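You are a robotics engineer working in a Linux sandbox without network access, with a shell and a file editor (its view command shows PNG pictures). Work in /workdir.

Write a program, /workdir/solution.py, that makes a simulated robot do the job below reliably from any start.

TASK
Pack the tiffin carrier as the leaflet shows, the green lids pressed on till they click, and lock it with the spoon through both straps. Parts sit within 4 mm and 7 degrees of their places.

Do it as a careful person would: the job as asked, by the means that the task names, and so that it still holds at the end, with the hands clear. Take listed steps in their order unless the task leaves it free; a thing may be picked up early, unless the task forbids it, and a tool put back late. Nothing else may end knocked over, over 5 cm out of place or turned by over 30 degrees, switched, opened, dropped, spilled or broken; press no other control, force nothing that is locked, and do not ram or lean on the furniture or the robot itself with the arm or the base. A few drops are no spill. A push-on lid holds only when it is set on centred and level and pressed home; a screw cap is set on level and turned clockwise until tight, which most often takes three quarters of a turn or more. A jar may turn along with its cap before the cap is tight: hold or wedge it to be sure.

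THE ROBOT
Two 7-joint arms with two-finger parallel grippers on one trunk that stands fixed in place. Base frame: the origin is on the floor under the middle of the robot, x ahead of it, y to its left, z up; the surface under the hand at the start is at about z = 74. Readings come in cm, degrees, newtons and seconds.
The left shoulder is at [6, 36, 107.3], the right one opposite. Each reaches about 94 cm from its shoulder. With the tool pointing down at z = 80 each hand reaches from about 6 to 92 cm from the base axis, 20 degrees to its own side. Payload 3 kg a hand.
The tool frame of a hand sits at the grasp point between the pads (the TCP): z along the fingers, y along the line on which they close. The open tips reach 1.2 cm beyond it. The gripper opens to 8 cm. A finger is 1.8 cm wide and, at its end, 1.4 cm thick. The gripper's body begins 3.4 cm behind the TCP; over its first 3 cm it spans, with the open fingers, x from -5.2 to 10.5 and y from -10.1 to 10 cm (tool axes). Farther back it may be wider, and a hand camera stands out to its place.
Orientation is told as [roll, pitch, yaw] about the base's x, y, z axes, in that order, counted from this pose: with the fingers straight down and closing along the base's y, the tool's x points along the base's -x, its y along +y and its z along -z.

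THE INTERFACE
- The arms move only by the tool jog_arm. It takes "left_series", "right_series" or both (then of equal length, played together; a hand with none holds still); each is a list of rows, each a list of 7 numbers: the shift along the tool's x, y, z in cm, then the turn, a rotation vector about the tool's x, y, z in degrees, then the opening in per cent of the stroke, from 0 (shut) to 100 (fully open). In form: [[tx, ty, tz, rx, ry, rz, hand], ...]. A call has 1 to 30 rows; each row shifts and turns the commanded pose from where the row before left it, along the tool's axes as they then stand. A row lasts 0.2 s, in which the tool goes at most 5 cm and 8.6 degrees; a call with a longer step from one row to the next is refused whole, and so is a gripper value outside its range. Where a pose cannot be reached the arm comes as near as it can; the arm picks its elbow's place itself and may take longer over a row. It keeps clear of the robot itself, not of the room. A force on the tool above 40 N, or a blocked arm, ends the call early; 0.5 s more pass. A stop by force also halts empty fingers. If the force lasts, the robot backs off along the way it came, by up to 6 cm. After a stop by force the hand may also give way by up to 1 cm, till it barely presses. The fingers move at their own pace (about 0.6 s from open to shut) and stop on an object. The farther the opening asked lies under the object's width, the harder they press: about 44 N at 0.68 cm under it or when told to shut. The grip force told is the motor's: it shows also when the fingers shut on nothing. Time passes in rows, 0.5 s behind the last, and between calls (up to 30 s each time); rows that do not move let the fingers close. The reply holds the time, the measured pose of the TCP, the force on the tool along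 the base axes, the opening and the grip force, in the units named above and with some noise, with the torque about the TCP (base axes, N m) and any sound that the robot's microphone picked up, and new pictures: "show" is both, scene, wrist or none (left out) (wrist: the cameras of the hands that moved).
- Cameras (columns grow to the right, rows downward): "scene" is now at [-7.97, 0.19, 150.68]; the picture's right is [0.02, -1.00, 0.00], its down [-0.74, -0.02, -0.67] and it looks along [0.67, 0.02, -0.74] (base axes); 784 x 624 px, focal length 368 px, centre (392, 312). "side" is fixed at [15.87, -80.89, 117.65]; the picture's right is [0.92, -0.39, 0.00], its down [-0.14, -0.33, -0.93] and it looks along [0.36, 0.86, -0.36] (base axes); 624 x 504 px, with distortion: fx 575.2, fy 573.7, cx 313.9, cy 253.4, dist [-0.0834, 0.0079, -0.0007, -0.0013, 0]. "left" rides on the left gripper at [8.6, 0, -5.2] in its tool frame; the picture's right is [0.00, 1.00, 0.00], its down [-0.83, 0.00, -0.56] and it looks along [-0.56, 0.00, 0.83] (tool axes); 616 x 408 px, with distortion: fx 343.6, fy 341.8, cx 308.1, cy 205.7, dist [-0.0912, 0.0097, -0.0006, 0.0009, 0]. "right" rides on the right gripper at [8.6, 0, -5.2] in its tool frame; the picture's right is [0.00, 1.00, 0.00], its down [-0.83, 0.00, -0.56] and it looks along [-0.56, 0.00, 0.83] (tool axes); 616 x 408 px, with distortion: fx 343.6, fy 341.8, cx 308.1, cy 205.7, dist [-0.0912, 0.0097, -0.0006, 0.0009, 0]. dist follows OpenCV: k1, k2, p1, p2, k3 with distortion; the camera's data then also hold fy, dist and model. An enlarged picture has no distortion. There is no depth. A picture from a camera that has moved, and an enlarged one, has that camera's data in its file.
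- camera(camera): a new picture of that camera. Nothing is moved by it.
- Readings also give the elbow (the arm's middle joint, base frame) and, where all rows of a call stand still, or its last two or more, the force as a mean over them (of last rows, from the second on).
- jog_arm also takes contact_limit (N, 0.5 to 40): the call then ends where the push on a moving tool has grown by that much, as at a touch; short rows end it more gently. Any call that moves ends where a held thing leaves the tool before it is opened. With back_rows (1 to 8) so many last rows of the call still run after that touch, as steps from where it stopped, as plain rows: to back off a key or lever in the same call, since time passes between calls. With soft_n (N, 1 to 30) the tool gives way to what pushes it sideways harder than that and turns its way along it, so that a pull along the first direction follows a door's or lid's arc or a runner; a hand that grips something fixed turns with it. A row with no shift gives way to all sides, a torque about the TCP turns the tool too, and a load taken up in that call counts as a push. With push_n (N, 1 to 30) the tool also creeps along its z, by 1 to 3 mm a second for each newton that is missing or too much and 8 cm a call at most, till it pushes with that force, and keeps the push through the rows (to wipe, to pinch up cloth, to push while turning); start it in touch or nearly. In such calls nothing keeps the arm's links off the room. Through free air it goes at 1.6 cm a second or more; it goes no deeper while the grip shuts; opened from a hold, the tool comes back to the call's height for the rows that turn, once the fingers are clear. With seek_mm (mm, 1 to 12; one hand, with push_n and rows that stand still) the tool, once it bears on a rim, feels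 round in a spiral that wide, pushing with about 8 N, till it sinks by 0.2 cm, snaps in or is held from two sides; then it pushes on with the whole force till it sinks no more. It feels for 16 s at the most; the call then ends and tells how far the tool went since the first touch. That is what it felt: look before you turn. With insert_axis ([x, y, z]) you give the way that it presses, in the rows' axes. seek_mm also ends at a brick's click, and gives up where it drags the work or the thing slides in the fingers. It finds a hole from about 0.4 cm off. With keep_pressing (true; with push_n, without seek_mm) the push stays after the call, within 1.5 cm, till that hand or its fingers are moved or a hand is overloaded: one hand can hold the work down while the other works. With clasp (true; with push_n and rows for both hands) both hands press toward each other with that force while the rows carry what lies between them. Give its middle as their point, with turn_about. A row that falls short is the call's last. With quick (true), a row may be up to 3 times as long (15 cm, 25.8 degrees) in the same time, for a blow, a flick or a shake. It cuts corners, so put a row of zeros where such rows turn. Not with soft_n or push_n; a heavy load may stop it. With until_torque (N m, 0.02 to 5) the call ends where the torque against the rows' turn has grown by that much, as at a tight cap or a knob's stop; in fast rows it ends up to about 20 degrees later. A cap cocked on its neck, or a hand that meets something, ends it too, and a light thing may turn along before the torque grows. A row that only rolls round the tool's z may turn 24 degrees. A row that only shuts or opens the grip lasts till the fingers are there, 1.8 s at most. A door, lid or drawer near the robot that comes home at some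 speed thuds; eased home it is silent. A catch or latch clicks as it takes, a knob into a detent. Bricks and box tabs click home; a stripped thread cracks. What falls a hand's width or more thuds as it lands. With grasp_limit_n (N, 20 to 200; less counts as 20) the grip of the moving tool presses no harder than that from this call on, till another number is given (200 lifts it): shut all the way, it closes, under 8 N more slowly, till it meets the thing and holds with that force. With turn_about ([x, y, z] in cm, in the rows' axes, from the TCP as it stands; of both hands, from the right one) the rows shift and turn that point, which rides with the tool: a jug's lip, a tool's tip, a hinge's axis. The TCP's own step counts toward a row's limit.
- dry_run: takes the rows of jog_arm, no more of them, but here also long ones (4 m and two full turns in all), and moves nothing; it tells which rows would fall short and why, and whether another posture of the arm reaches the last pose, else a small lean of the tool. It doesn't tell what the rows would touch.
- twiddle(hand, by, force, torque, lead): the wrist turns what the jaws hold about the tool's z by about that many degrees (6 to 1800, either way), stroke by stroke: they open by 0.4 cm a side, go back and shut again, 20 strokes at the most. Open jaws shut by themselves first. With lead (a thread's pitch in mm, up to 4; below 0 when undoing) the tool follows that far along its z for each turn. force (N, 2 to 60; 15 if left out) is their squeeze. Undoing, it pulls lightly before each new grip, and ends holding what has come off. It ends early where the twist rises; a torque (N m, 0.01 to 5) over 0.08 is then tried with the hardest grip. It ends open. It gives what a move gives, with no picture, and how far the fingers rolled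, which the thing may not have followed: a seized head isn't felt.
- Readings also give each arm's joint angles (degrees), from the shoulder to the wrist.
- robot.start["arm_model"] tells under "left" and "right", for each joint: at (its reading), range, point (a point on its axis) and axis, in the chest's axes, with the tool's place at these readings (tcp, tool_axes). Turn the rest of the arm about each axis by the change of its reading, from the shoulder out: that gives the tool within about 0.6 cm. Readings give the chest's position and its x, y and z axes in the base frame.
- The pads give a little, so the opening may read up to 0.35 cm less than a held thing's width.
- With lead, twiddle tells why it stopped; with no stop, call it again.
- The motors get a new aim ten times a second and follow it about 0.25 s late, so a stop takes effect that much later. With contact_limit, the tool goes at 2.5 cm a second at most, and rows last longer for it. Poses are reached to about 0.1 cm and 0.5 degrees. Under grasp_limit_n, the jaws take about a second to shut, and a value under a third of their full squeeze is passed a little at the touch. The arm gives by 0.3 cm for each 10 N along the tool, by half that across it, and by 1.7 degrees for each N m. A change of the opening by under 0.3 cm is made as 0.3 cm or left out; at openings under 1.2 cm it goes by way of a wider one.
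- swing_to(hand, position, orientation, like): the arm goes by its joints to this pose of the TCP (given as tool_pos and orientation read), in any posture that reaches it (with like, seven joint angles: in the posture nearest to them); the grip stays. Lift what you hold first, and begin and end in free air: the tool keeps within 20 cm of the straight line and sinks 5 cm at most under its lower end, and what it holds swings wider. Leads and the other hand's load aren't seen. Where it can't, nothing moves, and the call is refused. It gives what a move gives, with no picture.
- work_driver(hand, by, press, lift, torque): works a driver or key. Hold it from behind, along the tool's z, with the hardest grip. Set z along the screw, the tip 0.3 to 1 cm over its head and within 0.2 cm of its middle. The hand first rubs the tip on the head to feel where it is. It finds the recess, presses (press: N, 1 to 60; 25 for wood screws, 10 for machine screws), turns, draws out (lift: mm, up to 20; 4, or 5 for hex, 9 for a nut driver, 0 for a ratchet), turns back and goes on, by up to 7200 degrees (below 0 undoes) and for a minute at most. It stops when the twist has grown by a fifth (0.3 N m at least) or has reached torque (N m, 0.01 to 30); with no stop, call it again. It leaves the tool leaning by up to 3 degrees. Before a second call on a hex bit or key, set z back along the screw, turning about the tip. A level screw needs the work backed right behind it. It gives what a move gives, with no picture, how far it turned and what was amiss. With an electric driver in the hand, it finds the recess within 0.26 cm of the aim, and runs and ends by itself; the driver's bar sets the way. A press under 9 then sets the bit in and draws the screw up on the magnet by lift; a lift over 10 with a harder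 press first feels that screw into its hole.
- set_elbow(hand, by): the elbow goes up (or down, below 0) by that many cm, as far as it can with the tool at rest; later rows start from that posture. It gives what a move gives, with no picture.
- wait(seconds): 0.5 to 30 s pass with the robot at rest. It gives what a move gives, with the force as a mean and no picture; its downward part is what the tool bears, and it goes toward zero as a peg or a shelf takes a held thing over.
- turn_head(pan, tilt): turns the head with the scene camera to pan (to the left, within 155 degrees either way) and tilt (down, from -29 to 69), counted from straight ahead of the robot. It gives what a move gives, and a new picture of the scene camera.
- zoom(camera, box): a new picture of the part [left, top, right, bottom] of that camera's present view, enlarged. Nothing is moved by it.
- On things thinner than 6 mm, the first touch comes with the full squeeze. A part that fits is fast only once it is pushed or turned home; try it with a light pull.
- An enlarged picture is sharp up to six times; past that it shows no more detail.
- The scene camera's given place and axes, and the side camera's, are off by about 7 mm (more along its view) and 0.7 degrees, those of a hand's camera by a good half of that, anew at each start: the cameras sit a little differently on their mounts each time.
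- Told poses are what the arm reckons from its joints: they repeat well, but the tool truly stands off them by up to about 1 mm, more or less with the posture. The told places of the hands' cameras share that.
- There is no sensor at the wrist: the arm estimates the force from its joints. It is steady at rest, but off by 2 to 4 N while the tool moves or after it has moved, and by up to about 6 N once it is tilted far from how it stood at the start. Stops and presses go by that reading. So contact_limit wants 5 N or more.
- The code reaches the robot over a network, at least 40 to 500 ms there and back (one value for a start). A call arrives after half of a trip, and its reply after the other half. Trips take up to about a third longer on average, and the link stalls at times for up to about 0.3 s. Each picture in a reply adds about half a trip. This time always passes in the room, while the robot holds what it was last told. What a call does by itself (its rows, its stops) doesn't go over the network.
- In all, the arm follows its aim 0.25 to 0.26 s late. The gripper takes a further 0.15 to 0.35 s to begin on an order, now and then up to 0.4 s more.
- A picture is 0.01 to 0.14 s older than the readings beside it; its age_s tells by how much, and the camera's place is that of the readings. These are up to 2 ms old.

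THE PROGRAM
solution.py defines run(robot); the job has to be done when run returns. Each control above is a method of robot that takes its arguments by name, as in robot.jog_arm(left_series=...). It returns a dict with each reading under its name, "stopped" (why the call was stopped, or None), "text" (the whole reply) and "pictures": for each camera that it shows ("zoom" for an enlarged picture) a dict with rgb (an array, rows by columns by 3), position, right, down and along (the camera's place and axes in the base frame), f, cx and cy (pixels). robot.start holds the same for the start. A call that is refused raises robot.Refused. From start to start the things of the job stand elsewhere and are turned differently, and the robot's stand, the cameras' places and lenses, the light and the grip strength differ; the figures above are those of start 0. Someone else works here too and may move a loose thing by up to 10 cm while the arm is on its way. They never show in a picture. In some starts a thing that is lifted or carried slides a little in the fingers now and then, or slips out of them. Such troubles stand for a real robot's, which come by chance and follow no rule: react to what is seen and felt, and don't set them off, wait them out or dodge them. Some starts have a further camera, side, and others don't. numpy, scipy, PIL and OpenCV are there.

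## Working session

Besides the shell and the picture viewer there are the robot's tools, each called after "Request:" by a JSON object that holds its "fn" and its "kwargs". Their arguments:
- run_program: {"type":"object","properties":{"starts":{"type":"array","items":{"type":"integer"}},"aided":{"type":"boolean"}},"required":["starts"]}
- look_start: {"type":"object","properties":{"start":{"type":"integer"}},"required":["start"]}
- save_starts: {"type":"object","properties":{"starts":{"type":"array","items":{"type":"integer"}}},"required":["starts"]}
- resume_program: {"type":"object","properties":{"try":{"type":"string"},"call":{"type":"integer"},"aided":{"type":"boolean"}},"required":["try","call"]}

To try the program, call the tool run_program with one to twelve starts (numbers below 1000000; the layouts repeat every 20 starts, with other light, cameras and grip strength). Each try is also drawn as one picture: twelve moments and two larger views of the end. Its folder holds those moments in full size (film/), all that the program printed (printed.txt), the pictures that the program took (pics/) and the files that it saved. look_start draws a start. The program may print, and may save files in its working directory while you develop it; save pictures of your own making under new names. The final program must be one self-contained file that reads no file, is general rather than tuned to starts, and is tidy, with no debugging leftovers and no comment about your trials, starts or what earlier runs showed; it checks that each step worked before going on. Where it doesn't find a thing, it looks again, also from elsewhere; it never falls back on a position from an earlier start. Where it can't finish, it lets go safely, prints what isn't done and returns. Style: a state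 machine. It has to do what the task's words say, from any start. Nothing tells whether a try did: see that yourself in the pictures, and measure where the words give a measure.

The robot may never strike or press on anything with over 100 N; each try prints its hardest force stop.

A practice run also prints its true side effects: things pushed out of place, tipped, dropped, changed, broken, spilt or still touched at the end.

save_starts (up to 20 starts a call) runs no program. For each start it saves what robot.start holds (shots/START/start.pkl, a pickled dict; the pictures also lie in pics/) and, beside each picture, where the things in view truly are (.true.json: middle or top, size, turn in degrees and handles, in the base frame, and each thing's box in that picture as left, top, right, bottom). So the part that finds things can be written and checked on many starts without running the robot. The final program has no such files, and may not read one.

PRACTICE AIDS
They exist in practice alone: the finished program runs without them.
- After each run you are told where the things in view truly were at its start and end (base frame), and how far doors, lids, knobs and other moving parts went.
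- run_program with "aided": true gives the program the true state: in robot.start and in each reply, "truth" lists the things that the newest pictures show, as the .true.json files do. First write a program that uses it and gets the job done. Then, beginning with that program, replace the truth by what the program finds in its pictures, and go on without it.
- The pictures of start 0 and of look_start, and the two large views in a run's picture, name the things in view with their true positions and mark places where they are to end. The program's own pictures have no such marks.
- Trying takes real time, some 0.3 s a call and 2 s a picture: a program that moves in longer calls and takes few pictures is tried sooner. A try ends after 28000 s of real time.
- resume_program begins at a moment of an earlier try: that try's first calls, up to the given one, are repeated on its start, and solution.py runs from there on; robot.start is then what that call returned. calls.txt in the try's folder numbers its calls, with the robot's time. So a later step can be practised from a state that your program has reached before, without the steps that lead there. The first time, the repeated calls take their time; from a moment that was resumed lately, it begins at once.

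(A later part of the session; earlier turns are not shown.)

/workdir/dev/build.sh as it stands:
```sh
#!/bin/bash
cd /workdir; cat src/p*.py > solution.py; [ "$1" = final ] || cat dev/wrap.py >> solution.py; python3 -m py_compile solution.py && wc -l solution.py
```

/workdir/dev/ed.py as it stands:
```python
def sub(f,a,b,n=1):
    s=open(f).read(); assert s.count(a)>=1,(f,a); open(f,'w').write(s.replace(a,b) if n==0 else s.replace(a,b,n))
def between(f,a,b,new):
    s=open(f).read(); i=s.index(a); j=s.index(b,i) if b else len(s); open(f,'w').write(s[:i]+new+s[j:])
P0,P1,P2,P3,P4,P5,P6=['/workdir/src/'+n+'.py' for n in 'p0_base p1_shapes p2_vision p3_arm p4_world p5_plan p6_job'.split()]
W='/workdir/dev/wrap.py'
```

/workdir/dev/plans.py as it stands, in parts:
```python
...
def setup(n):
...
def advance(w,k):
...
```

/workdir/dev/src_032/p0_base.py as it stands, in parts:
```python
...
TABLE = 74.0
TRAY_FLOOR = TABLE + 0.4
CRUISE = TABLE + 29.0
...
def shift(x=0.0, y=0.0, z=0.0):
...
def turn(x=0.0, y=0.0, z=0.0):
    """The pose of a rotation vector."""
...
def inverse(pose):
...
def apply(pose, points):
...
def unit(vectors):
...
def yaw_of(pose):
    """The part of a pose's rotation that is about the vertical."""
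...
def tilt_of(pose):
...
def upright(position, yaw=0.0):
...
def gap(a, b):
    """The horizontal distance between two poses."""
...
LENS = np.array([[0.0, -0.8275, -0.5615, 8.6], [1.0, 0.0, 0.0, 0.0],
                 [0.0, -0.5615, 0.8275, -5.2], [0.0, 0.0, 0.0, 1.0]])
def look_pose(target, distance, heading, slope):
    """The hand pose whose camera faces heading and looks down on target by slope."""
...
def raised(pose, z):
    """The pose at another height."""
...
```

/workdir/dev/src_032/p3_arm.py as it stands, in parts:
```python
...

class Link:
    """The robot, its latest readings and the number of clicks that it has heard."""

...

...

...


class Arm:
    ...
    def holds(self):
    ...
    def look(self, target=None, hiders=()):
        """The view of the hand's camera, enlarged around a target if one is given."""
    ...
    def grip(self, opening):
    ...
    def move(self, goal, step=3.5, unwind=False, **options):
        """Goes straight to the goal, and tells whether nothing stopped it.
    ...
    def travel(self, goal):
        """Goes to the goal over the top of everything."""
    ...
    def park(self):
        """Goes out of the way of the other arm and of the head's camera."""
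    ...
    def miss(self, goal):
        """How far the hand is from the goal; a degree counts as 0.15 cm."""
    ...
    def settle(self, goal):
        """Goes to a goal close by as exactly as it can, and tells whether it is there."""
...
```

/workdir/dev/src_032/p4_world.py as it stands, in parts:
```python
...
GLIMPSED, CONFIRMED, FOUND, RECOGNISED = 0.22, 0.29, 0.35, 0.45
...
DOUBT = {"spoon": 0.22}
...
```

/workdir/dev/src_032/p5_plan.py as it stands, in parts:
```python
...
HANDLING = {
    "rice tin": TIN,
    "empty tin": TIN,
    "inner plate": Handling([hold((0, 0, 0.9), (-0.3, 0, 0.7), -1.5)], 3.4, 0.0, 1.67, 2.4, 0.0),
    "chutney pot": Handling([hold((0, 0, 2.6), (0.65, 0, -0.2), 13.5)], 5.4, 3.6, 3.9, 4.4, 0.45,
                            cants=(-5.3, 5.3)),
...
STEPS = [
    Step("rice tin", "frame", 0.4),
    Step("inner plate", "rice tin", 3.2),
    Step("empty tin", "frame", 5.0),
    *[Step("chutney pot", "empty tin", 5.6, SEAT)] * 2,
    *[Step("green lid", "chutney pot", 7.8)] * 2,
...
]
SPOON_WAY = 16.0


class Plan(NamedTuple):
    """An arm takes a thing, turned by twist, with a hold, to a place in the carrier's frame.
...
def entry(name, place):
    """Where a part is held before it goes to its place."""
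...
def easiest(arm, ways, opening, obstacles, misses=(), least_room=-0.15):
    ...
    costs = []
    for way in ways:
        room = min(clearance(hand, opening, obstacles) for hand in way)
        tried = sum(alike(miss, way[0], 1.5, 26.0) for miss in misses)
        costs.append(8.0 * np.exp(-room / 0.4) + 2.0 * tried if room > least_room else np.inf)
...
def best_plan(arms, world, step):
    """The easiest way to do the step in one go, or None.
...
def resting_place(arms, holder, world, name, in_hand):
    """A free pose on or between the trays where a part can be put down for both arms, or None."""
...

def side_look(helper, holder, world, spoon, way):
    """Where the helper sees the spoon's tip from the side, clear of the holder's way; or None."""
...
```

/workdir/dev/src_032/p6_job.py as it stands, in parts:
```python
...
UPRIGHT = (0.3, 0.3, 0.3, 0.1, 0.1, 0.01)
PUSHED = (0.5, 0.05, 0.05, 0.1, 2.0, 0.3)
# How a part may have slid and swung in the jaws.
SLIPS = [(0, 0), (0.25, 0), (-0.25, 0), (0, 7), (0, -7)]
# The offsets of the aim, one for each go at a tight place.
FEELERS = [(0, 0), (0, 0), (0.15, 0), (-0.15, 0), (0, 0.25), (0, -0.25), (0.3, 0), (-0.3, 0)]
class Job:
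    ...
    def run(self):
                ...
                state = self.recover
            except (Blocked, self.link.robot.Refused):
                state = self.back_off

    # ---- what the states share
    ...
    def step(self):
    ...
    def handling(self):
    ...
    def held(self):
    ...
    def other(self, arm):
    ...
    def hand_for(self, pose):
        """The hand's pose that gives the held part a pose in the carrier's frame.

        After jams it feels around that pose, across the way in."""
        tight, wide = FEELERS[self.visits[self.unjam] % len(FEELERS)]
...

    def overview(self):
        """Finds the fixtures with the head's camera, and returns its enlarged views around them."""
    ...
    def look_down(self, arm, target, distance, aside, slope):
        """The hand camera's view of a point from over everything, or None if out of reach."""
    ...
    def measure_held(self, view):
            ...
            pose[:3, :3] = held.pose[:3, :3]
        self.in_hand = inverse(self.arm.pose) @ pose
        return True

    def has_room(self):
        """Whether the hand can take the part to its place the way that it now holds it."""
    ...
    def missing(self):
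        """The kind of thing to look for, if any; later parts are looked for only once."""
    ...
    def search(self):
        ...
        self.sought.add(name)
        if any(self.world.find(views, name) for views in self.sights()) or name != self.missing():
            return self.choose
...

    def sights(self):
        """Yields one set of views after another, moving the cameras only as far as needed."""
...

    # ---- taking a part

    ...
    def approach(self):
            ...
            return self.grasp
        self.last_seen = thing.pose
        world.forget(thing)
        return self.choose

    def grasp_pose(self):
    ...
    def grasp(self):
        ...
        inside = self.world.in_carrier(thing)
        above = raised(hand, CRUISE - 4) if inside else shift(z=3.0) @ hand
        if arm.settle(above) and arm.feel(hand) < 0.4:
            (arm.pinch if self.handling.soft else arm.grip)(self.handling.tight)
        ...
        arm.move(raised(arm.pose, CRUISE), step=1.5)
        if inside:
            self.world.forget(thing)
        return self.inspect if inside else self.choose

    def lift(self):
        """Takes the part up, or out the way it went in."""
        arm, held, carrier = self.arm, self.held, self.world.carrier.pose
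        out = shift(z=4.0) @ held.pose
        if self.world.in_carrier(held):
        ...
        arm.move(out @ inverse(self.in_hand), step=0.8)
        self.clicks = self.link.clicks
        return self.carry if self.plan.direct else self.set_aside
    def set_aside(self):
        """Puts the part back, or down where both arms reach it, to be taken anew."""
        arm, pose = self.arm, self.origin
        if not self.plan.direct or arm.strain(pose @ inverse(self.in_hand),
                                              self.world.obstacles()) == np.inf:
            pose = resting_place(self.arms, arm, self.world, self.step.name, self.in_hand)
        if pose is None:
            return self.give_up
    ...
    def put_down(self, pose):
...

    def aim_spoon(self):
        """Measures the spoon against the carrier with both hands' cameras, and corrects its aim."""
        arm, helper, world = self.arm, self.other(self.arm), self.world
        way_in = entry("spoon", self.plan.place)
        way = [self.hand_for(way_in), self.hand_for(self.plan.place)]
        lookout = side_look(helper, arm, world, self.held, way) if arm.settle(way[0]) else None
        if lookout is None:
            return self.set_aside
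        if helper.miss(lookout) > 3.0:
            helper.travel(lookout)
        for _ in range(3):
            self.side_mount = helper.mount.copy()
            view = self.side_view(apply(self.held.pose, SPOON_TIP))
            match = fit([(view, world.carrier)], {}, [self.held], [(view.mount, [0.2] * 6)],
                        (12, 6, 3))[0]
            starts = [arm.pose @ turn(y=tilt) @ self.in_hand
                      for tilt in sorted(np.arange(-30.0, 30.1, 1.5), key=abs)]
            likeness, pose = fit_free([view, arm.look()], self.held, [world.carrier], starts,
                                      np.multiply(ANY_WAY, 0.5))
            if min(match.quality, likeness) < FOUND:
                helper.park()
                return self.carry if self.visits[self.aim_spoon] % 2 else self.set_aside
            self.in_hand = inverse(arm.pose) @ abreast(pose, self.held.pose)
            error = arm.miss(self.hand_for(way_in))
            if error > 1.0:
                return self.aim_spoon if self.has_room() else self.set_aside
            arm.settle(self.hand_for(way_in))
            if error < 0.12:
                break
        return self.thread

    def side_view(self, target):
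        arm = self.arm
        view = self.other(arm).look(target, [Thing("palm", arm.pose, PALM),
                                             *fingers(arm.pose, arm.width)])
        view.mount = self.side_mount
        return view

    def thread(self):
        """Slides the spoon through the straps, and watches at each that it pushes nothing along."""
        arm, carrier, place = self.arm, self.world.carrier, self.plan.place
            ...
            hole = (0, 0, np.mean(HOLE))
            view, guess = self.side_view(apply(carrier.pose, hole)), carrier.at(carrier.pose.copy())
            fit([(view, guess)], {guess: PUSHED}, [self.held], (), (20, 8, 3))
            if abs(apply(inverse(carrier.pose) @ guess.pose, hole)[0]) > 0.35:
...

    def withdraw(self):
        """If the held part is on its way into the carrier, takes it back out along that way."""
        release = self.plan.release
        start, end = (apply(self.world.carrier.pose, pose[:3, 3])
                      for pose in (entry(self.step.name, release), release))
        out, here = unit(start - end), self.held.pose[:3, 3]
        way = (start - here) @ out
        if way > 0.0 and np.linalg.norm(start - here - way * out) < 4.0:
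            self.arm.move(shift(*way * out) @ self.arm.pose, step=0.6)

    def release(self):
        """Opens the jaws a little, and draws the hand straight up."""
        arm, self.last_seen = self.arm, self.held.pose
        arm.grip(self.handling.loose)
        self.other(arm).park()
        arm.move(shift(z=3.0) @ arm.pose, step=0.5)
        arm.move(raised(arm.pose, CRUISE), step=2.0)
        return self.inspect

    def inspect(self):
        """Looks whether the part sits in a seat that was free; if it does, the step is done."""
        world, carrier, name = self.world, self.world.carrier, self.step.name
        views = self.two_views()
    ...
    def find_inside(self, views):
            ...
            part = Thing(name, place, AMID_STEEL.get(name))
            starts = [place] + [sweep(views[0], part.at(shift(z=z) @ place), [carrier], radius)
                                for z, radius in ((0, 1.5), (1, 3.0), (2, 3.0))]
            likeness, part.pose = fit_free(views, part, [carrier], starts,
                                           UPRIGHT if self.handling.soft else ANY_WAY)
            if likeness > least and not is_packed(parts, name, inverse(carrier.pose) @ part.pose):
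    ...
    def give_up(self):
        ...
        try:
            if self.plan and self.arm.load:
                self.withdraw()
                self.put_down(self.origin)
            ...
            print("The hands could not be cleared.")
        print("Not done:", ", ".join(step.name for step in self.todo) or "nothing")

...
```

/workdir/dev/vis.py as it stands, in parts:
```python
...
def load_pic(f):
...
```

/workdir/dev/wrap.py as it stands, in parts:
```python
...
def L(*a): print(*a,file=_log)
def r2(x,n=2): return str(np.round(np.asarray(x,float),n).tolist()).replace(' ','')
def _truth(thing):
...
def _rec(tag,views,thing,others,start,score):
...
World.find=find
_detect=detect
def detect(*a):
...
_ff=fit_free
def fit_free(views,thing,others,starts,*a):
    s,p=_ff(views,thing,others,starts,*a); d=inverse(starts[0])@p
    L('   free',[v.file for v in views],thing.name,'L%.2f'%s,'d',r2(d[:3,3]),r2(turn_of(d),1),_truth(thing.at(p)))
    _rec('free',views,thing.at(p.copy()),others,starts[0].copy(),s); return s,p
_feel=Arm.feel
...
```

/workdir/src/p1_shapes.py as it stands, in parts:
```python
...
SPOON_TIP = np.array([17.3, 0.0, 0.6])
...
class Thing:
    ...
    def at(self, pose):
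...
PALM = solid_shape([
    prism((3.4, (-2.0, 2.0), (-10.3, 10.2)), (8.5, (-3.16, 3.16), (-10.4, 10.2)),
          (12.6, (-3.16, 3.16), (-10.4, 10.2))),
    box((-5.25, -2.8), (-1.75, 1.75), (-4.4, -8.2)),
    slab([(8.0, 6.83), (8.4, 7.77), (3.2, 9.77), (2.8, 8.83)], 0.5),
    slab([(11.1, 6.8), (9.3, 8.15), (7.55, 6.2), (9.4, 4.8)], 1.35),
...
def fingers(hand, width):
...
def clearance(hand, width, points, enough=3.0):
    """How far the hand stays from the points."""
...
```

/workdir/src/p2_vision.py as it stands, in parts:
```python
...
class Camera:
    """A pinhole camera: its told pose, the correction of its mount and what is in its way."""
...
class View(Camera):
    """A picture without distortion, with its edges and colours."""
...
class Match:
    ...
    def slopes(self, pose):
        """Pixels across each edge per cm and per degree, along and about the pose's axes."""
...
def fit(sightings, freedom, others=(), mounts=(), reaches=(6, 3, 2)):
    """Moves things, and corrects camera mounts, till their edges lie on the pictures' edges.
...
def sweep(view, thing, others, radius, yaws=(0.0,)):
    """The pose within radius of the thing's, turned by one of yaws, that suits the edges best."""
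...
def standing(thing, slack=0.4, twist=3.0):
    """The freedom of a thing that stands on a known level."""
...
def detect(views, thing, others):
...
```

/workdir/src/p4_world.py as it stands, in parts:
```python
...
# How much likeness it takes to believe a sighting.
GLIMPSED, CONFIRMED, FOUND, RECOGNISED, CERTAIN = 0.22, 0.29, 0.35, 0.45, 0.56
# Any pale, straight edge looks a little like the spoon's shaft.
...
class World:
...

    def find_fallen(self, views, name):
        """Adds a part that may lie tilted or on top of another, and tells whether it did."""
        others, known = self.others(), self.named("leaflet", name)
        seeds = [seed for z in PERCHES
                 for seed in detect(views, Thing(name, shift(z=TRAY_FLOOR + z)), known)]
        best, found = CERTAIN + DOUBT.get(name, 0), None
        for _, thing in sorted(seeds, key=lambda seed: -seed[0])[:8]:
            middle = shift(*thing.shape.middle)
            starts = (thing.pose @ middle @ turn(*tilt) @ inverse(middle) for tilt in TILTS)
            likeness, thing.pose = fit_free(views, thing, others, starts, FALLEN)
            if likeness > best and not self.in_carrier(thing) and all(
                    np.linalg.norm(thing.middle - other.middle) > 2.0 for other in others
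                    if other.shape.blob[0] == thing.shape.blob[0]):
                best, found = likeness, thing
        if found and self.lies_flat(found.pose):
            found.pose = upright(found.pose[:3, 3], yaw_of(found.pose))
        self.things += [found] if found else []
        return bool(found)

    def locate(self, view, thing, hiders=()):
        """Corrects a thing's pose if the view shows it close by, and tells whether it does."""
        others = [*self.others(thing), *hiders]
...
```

```bash
cd /workdir && cat > /tmp/e.py <<'E'
from ed import *
# --- fallen parts
sub(P4,'0.45, 0.56','0.45, 0.6')
between(P4,'    def find_fallen(','    def locate(self','''    def find_fallen(self, views, name):
        """Adds a part that may lie tilted or on top of another, and tells whether it did.

        Where something else is known to stand, the part has to show more clearly."""
        others, known = self.others(), self.named("leaflet", name)
        seeds = [seed for z in PERCHES if len(views) > 1
                 for seed in detect(views, Thing(name, shift(z=TRAY_FLOOR + z)), known)]
        best, found = CERTAIN + DOUBT.get(name, 0) / 2, []
        for _, thing in sorted(seeds, key=lambda seed: -seed[0])[:8]:
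            middle = shift(*thing.shape.middle)
            starts = (thing.pose @ middle @ turn(*tilt) @ inverse(middle) for tilt in TILTS)
            likeness, thing.pose = fit_free(views, thing, others, starts, FALLEN)
            rivals = [other.name for other in others if gap(other.pose, thing.pose) < 2.0]
            likeness -= 0.14 * bool(rivals)
            if likeness > best and tilt_of(thing.pose) < 40 and not (
                    name in rivals or self.in_carrier(thing)):
                best, found = likeness, [thing]
        self.things += found
        return bool(found)

''')
# --- planning
sub(P5,'''        room = min(clearance(hand, opening, obstacles) for hand in way)
''','''        room = min(min(clearance(hand, opening, obstacles),
                       apply(hand, PALM.room)[:, 2].min() - TRAY_FLOOR) for hand in way)
''')
between(P5,'def side_look(',None,'''def lookout(helper, holder, world, spoon, way, slopes):
    """Where the helper sees the spoon's tip, clear of the holder's way; or None.

    It looks down by one of the slopes, if it can by the first."""
    obstacles = np.vstack([world.obstacles(), spoon.room, *map(holder.body, way)])
    hiders = [Thing("palm", way[0], PALM), *fingers(way[0], holder.width)]
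    tip = apply(spoon.pose, SPOON_TIP)
    options = []
    for distance, slope, aside in itertools.product((27, 35), slopes, range(0, 360, 15)):
        aslant = np.prod(np.cos(np.radians([aside, slope]))) ** 2
        hand = look_pose(tip, distance, yaw_of(spoon.pose) + aside, slope)
        room = clearance(hand, helper.width, obstacles, 6.0) if aslant < 0.6 else 0.0
        strain = helper.strain(hand, obstacles) if room > 3.5 else np.inf
        if strain < np.inf:
            share = Camera(hand @ LENS, helper.mount, hiders).share(spoon, world.others())
            sight = 2 * share - 2.3 * aslant - distance / 20 - abs(slope - slopes[0]) / 30
            effort = strain - 0.3 * room + gap(hand, shift(*helper.points[0])) / 50
            options.append((effort - sight, hand))
    return min(options, key=lambda option: option[0], default=(0, None))[1]
''')
sub(P5,'SPOON_WAY = 16.0\n','''SPOON_WAY = 16.0
# The slopes of the views that tell how high the spoon's tip is, and how far to the side.
FROM_ASIDE, FROM_ABOVE = (20, 32), (72, 58)
''')
sub(P3,'''class Link:''','''class Stuck(Exception):
    """The carrier comes along with a part that is drawn out of it."""


class Link:''')
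# --- job
sub(P6,'''PUSHED = (''','''AS_GRIPPED = (0.15, 0.2, 0.2, 0.5, 2.0, 1.0)
PUSHED = (''')
sub(P6,'''# The offsets of the aim, one for each go at a tight place.''','''# A part that has sunk farther than this in the jaws is taken anew.
SAG = 0.6
# The offsets of the aim, one for each go at lowering a part.''')
sub(P6,'''            except (Blocked, self.link.robot.Refused):
                state = self.back_off
''','''            except Stuck:
                state = self.release
            except (Blocked, self.link.robot.Refused):
                state = self.back_off
''')
between(P6,'        After jams it feels around','    def overview','''        After jams on the way down it feels around that pose."""
        go = 0 if self.step.name == "spoon" else self.visits[self.unjam]
        feeler = shift(*FEELERS[go % len(FEELERS)])
        return self.world.carrier.pose @ feeler @ pose @ inverse(self.in_hand)

''')
sub(P6,'''        self.in_hand = inverse(self.arm.pose) @ pose
        return True
''','''        self.in_hand = inverse(self.arm.pose) @ pose
        return (self.plan.hold @ self.in_hand)[2, 3] > -SAG
''')
sub(P6,'''        if any(self.world.find(views, name) for views in self.sights()) or name != self.missing():''','''        if any(self.sightings(name)) or name != self.missing():''')
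between(P6,'    def sights(self)','    # ---- taking a part','''    def sightings(self, name):
        """Looks for a thing in one way after another, and yields whether it was found."""
        def from_above(place, count):
            arm = self.arms[int(place[1] < 0)]
            views = (self.look_down(arm, (*place, TABLE), 36, aside, 75) for aside in (0, -90, 90))
            return list(itertools.islice(filter(None, views), count))

        world, may_have_fallen = self.world, name == self.step.name and self.last_seen is not None
        places = [(x, y) for y in (-50, -25, 0, 25, 50) for x in (45, 70)]
        if may_have_fallen:
            views = from_above(self.last_seen[:2, 3], 2)
            yield world.find_fallen(views, name) or world.find(views, name)
        yield world.find(self.overview(), name)
        for place in places:
            views = from_above(place, 1 + may_have_fallen)
            yield world.find_fallen(views, name) or world.find(views, name)

''')
sub(P6,'''        above = raised(hand, CRUISE - 4) if inside else shift(z=3.0) @ hand
''','''        above = raised(hand, CRUISE - 4) if inside else shift(*3.0 * thing.pose[:3, 2]) @ hand
''')
sub(P6,'''        if inside:
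            self.world.forget(thing)
        return self.inspect if inside else self.choose
''','''        self.last_seen = thing.pose
        self.world.forget(thing)
        return self.inspect if inside else self.choose
''')
between(P6,'        arm, held, carrier = self.arm, self.held, self.world.carrier.pose\n        out =','        self.clicks = self.link.clicks','''        arm, held, world = self.arm, self.held, self.world
        if not world.in_carrier(held):
            arm.move(shift(z=4.0) @ arm.pose, step=0.8)
        elif held.name == "spoon" and gap(held.pose, world.carrier.pose @ self.plan.place) < 1.0:
            return self.slide
        else:
            self.withdraw()
''')
between(P6,'        arm, pose = self.arm, self.origin\n','        if pose is None:','''        arm, world, pose = self.arm, self.world, self.origin
        if not (self.plan.direct and world.lies_flat(pose)
                and arm.strain(pose @ inverse(self.in_hand), world.obstacles()) < np.inf):
            pose = resting_place(self.arms, arm, world, self.step.name, self.in_hand)
''')
between(P6,'    def aim_spoon(self)','    def thread(self)','''    def aim_spoon(self):
        """Measures the spoon against the carrier from above and from aside, and corrects its aim.

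        The other hand takes both views. If it cannot get above, the holder's own view has to do."""
        arm, helper, world = self.arm, self.other(self.arm), self.world
        way_in, carrier = entry("spoon", self.plan.place), world.carrier
        way = [self.hand_for(way_in), self.hand_for(self.plan.place)]
        there = arm.settle(way[0])
        above = lookout(helper, arm, world, self.held, way[:1], FROM_ABOVE)
        aside = lookout(helper, arm, world, self.held, way, FROM_ASIDE)
        if not there or aside is None:
            return self.set_aside
        tip = apply(self.held.pose, SPOON_TIP)
        views = [arm.look() if above is None else self.helper_view(tip, above),
                 self.helper_view(tip, aside)]
        world.locate(views[0], carrier, [self.held])
        for view in views:
            view.mount = self.side_mount = view.mount.copy()
        matches = fit([(view, carrier) for view in views], {carrier: standing(carrier)},
                      [self.held], [(view.mount, [0.2] * 6) for view in views], (12, 6, 3))
        starts = [arm.pose @ turn(y=tilt) @ self.in_hand
                  for tilt in sorted(np.arange(-30.0, 30.1, 1.5), key=abs)]
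        likeness, pose = fit_free(views, self.held, [carrier], starts, AS_GRIPPED)
        if min(likeness, *(match.quality for match in matches)) < FOUND:
            helper.park()
            return self.carry if self.visits[self.aim_spoon] % 2 else self.set_aside
        self.in_hand = inverse(arm.pose) @ pose
        if arm.miss(self.hand_for(way_in)) > 0.3 and self.visits[self.aim_spoon] % 4:
            return self.aim_spoon if self.has_room() else self.set_aside
        arm.settle(self.hand_for(way_in))
        return self.thread

    def helper_view(self, target, pose=None):
        """The other hand's view around a point, from a pose or from where it is."""
        arm, helper = self.arm, self.other(self.arm)
        if pose is not None and helper.miss(pose) > 3.0:
            helper.travel(pose)
        return helper.look(target, [Thing("palm", arm.pose, PALM), *fingers(arm.pose, arm.width)])

''')
sub(P6,'''            view, guess = self.side_view(apply(carrier.pose, hole)), carrier.at(carrier.pose.copy())
''','''            view = self.helper_view(apply(carrier.pose, hole))
            view.mount, guess = self.side_mount, carrier.at(carrier.pose.copy())
''')
between(P6,'    def withdraw(self)','    def release(self)','''    def withdraw(self):
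        """If the held part is on its way into the carrier, takes it back out along that way.

        The spoon can bind in the straps, so it goes bit by bit, with an eye on the carrier."""
        arm, carrier, name = self.arm, self.world.carrier, self.step.name
        start, end = (apply(carrier.pose, pose[:3, 3])
                      for pose in (entry(name, self.plan.release), self.plan.release))
        out, here = unit(start - end), self.held.pose[:3, 3]
        way = (start - here) @ out
        if way < 0.3 or np.linalg.norm(start - here - way * out) > 7.0:
            return
        count = int(np.ceil(way / 3.5)) if name == "spoon" else 1
        for _ in range(count):
            arm.move(shift(*way / count * out) @ arm.pose, step=0.6)
            if name == "spoon":
                before = carrier.pose
                self.world.locate(arm.look(), carrier, [self.held])
                if (carrier.pose - before)[:3, 3] @ out > 1.5:
                    raise Stuck
                carrier.pose = before

''')
between(P6,'            starts = [place] + [sweep(','            likeness, part.pose = fit_free','''            out = (entry(name, place) - place)[:3, 3] / 5 if name == "spoon" else np.eye(3)[2]
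            starts = [place] + [sweep(views[0], part.at(shift(*short * out) @ place), [carrier], far)
                                for short, far in ((0, 1.5), (1, 3.0), (2, 3.0))]
''')
between(P6,'        try:\n            if self.plan and self.arm.load:','        print("Not done:"','''        def put_back():
            self.withdraw()
            self.put_down(self.origin)

        def let_go():
            self.arm.grip(self.handling.loose)

        holding = self.plan and self.arm.load
        for action in (*((put_back, let_go) if holding else ()), *(arm.park for arm in self.arms)):
            try:
                action()
            except (Slipped, Stuck, Blocked, self.link.robot.Refused):
                print("A move was held up.")
''')
sub(W,'_detect=detect','''_ffa=World.find_fallen
def find_fallen(self,views,name):
    _last['quiet']=[]; ok=_ffa(self,views,name); q=_last.pop('quiet'); t=self.things[-1]
    if len(views)>1: L('   fallen',[v.file for v in views],name,r2(sorted(q)[::-1][:3]),ok and r2(t.pose[:3,3],1)+' tilt %.0f '%tilt_of(t.pose)+_truth(t))
    _last['m']=[]; return ok
World.find_fallen=find_fallen
_lo=lookout
def lookout(helper,holder,world,spoon,way,slopes):
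    h=_lo(helper,holder,world,spoon,way,slopes)
    L('   lookout',h is not None and r2(apply(inverse(spoon.pose),(h@LENS)[:3,3])-SPOON_TIP,0)); return h
_detect=detect''')
sub(W,"    s,p=_ff(views,thing,others,starts,*a); d=","    s,p=_ff(views,thing,others,starts,*a)\n    if 'quiet' in _last: _last['quiet'].append(s); return s,p\n    d=")
sub(W,"""_truth(thing.at(p)))
    _rec('free'""","""_truth(thing.at(p)),*(['tip',r2(apply(inverse(others[0].pose)@p,SPOON_TIP)-(0,0,17.38))] if thing.name=='spoon' else []))
    _rec('free'""")
E
PYTHONPATH=dev python3 /tmp/e.py && dev/build.sh && awk 'length>100{print FILENAME": "FNR}' src/*.py; sed -n '/def search/,/def choose/p' src/p6_job.py | head -12; cat dev/plans.py | head -50
```

```text
2171 solution.py
src/p6_job.py: 505
    def search(self):
        """Looks for what is missing: where it was, with the head, and all over the table."""
        name = self.missing()
        self.sought.add(name)
        if any(self.sightings(name)) or name != self.missing():
            return self.choose
        may_be_inside = self.visits[self.lift] and self.visits[self.search] < 3
        return self.inspect if may_be_inside else self.give_up

    def sightings(self, name):
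        """Looks for a thing in one way after another, and yields whether it was found."""
        def from_above(place, count):
from vis import *
import types
def setup(n):
    s=pickle.load(open('/workdir/shots/%d/start.pkl'%n,'rb'))
    link=Link(types.SimpleNamespace(start=s)); arms=[Arm(link,k) for k in('left','right')]
    T={}
    for f in glob.glob('/workdir/shots/%d/**/*.true.json'%n,recursive=True):
        d=json.load(open(f)); d=d if isinstance(d,list) else d.get('things',d)
        for t in d: T[t['name'],tuple(np.round(t['centre']))]=t
    things=true_things(list(T.values()))
    w=World()
    for t in things:
        if t.name=='frame': w.carrier.pose=t.pose; w.things.append(w.carrier)
        elif t.name=='leaflet': w.things.append(t)
        else: w.things.append(t)
    for run in sorted(glob.glob('/workdir/runs/02[0-6]_start*'),reverse=True):
        if int(run.split('start')[1])%20==n and os.path.exists(run+'/fits.pkl'):
            recs=[r for r in fits(run) if r['tag']=='loc']
            if not recs: continue
            seen=[unpack(o) for o in [recs[0]['thing'],*recs[0]['others']]]
            for name in {t.name for t in seen}:
                if len(w.named(name))<sum(t.name==name for t in seen):
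                    w.things=[t for t in w.things if t.name!=name]+[t for t in seen if t.name==name]
                    if name=='carrier': w.carrier=w.named(name)[0]
            break
    return arms,w
def advance(w,k):
    for step in STEPS[:k]:
        pose=next(free_seats(w.carrier.shape.parts,step))[0]
        w.pack(Thing(step.name,pose)); 
        if w.named(step.name): w.forget(w.named(step.name)[0])
if __name__=='__main__':
  for n in range(20):
    arms,w=setup(n); advance(w,12); step=STEPS[12]; sp=w.named('spoon')
    if not sp: print(n,'no spoon'); continue
    sp=sp[0]; c=w.carrier.pose
    line='%2d sp %s c %s %4d lf %s|'%(n,sp.pose[:2,3].round(),c[:2,3].round(),yaw_of(c),[t.pose[:2,3].round().tolist() for t in w.named('leaflet')])
    places=next(free_seats(w.carrier.shape.parts,step))+list(free_seats(w.carrier.shape.parts,step))[1]
    for arm in arms:
        for g in HANDLING['spoon'].holds:
            take=easiest(arm,[[sp.pose@g]],4.2,w.obstacles(sp))[0]
            mid=arm.strain(raised(sp.pose@g,86),w.obstacles(sp))
            put=easiest(arm,[[c@p@g,c@entry('spoon',p)@g] for p in places],4.2,w.obstacles())[0]
            line+=' %s %4.1f/%3.1f>%4.1f'%(arm.side[0],take,mid,put)
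    print(line)
```

```bash
cd /workdir && cat > /tmp/e.py <<'E'
from ed import *
sub(P6,'''            starts = [place] + [sweep(views[0], part.at(shift(*short * out) @ place), [carrier], far)
                                for short, far in ((0, 1.5), (1, 3.0), (2, 3.0))]
''','''            starts = [sweep(views[0], part.at(shift(*short * out) @ place), [carrier], radius)
                      for short, radius in ((0, 1.5), (1, 3.0), (2, 3.0))]
''')
sub(P6,'likeness, part.pose = fit_free(views, part, [carrier], starts,\n','likeness, part.pose = fit_free(views, part, [carrier], [place, *starts],\n')
E
PYTHONPATH=dev python3 /tmp/e.py && dev/build.sh; cat > /tmp/a.py <<'E'
import sys; sys.path.insert(0,'/workdir/dev')
from plans import *
for n in range(20):
    arms,w=setup(n); advance(w,12); step=STEPS[12]
    if not w.named('spoon'): print(n,'no spoon'); continue
    p=best_plan(arms,w,step)
    if not p: print(n,'no plan'); continue
    w.forget(p.thing); c=w.carrier.pose; wi=c@entry('spoon',p.place); way=[wi@p.hold,c@p.place@p.hold]; sp=Thing('spoon',wi); h=arms[p.arm is arms[0]]
    t=time.process_time(); out=[]
    for ww,sl in ((way[:1],FROM_ABOVE),(way,FROM_ASIDE)):
        q=lookout(h,p.arm,w,sp,ww,sl); out.append(q is not None and ((apply(inverse(wi),(q@LENS)[:3,3])-SPOON_TIP).round(0).tolist(),q[:3,3].round().tolist()))
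    print(n,p.arm.side,round(yaw_of(wi)),*out,'%.1fs'%(time.process_time()-t))
# close-range locate on the dragged carrier
arms,w=setup(8); advance(w,12); w.things=[w.carrier]
for f in '669_right','685_right':
    w.carrier.pose=upright((62.9,-5.7,74),21); v=View(load_pic(f'/workdir/runs/032_start108/pics/{f}.png'),np.eye(4)); hand=v.told@inverse(LENS); v.hiders=fingers(hand,2.82)
    print(f,w.locate(v,w.carrier,[Thing('spoon',hand@inverse(HANDLING['spoon'].holds[0]))]),w.carrier.pose[:3,3].round(1),round(yaw_of(w.carrier.pose),1),hand[:3,3].round(1))
E
python3 /tmp/a.py
```

```text
2171 solution.py
0 right 105 ([6.0, -6.0, 26.0], [65.0, -7.0, 110.0]) ([16.0, 28.0, 12.0], [42.0, -2.0, 104.0]) 0.4s
1 right 5 ([4.0, 7.0, 26.0], [47.0, -2.0, 110.0]) ([0.0, 33.0, 12.0], [45.0, 19.0, 104.0]) 0.6s
2 right 79 ([7.0, -4.0, 26.0], [54.0, -11.0, 110.0]) ([9.0, 32.0, 12.0], [33.0, -2.0, 104.0]) 0.5s
3 right 94 ([12.0, 7.0, 23.0], [47.0, -21.0, 109.0]) ([16.0, 28.0, 12.0], [30.0, -16.0, 104.0]) 0.4s
4 right 89 ([4.0, -7.0, 26.0], [69.0, -7.0, 110.0]) ([9.0, 32.0, 12.0], [45.0, -1.0, 104.0]) 0.6s
5 right 135 ([10.0, -10.0, 23.0], [53.0, -15.0, 109.0]) ([9.0, -32.0, 12.0], [64.0, -1.0, 104.0]) 0.3s
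6 right 19 ([8.0, 0.0, 26.0], [47.0, -13.0, 110.0]) ([9.0, 32.0, 12.0], [44.0, 9.0, 104.0]) 0.4s
7 right -7 ([4.0, 7.0, 26.0], [57.0, -2.0, 110.0]) ([-0.0, 33.0, 12.0], [59.0, 19.0, 104.0]) 0.6s
8 right 21 ([0.0, 8.0, 26.0], [54.0, -8.0, 110.0]) ([-0.0, 33.0, 12.0], [46.0, 12.0, 104.0]) 0.7s
9 right 2 ([4.0, 7.0, 26.0], [55.0, -1.0, 110.0]) ([-0.0, 33.0, 12.0], [54.0, 21.0, 104.0]) 0.6s
10 right 72 ([4.0, -7.0, 26.0], [49.0, -12.0, 110.0]) ([0.0, 33.0, 12.0], [26.0, -5.0, 104.0]) 0.5s
11 right 18 ([-0.0, 8.0, 26.0], [54.0, -4.0, 110.0]) ([0.0, 33.0, 12.0], [48.0, 16.0, 104.0]) 0.6s
12 right 99 ([12.0, 7.0, 23.0], [52.0, -14.0, 109.0]) ([16.0, 28.0, 12.0], [35.0, -10.0, 104.0]) 0.4s
13 right 84 ([6.0, -6.0, 26.0], [54.0, -19.0, 110.0]) ([9.0, 32.0, 12.0], [31.0, -12.0, 104.0]) 0.5s
14 right 71 ([5.0, 18.0, 30.0], [57.0, -17.0, 116.0]) ([9.0, 32.0, 12.0], [47.0, -10.0, 104.0]) 0.8s
15 right 118 ([7.0, -12.0, 23.0], [64.0, -6.0, 109.0]) ([18.0, -18.0, 9.0], [66.0, 4.0, 101.0]) 0.4s
16 right 94 ([6.0, -6.0, 26.0], [47.0, -9.0, 110.0]) ([9.0, 32.0, 12.0], [23.0, -5.0, 104.0]) 0.4s
17 right 4 ([7.0, 4.0, 26.0], [45.0, -11.0, 110.0]) ([0.0, 33.0, 12.0], [43.0, 11.0, 104.0]) 0.5s
18 right 8 ([4.0, 7.0, 26.0], [60.0, -8.0, 110.0]) ([0.0, 33.0, 12.0], [56.0, 13.0, 104.0]) 0.7s
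19 right 38 ([2.0, 8.0, 26.0], [55.0, -6.0, 110.0]) ([9.0, 32.0, 12.0], [46.0, 13.0, 104.0]) 0.7s
669_right True [63.5 -5.6 74. ] 17.3 [ 37.7 -13.7  92.1]
685_right False [62.9 -5.7 74. ] 21.0 [ 37.6 -13.7  91.8]
```

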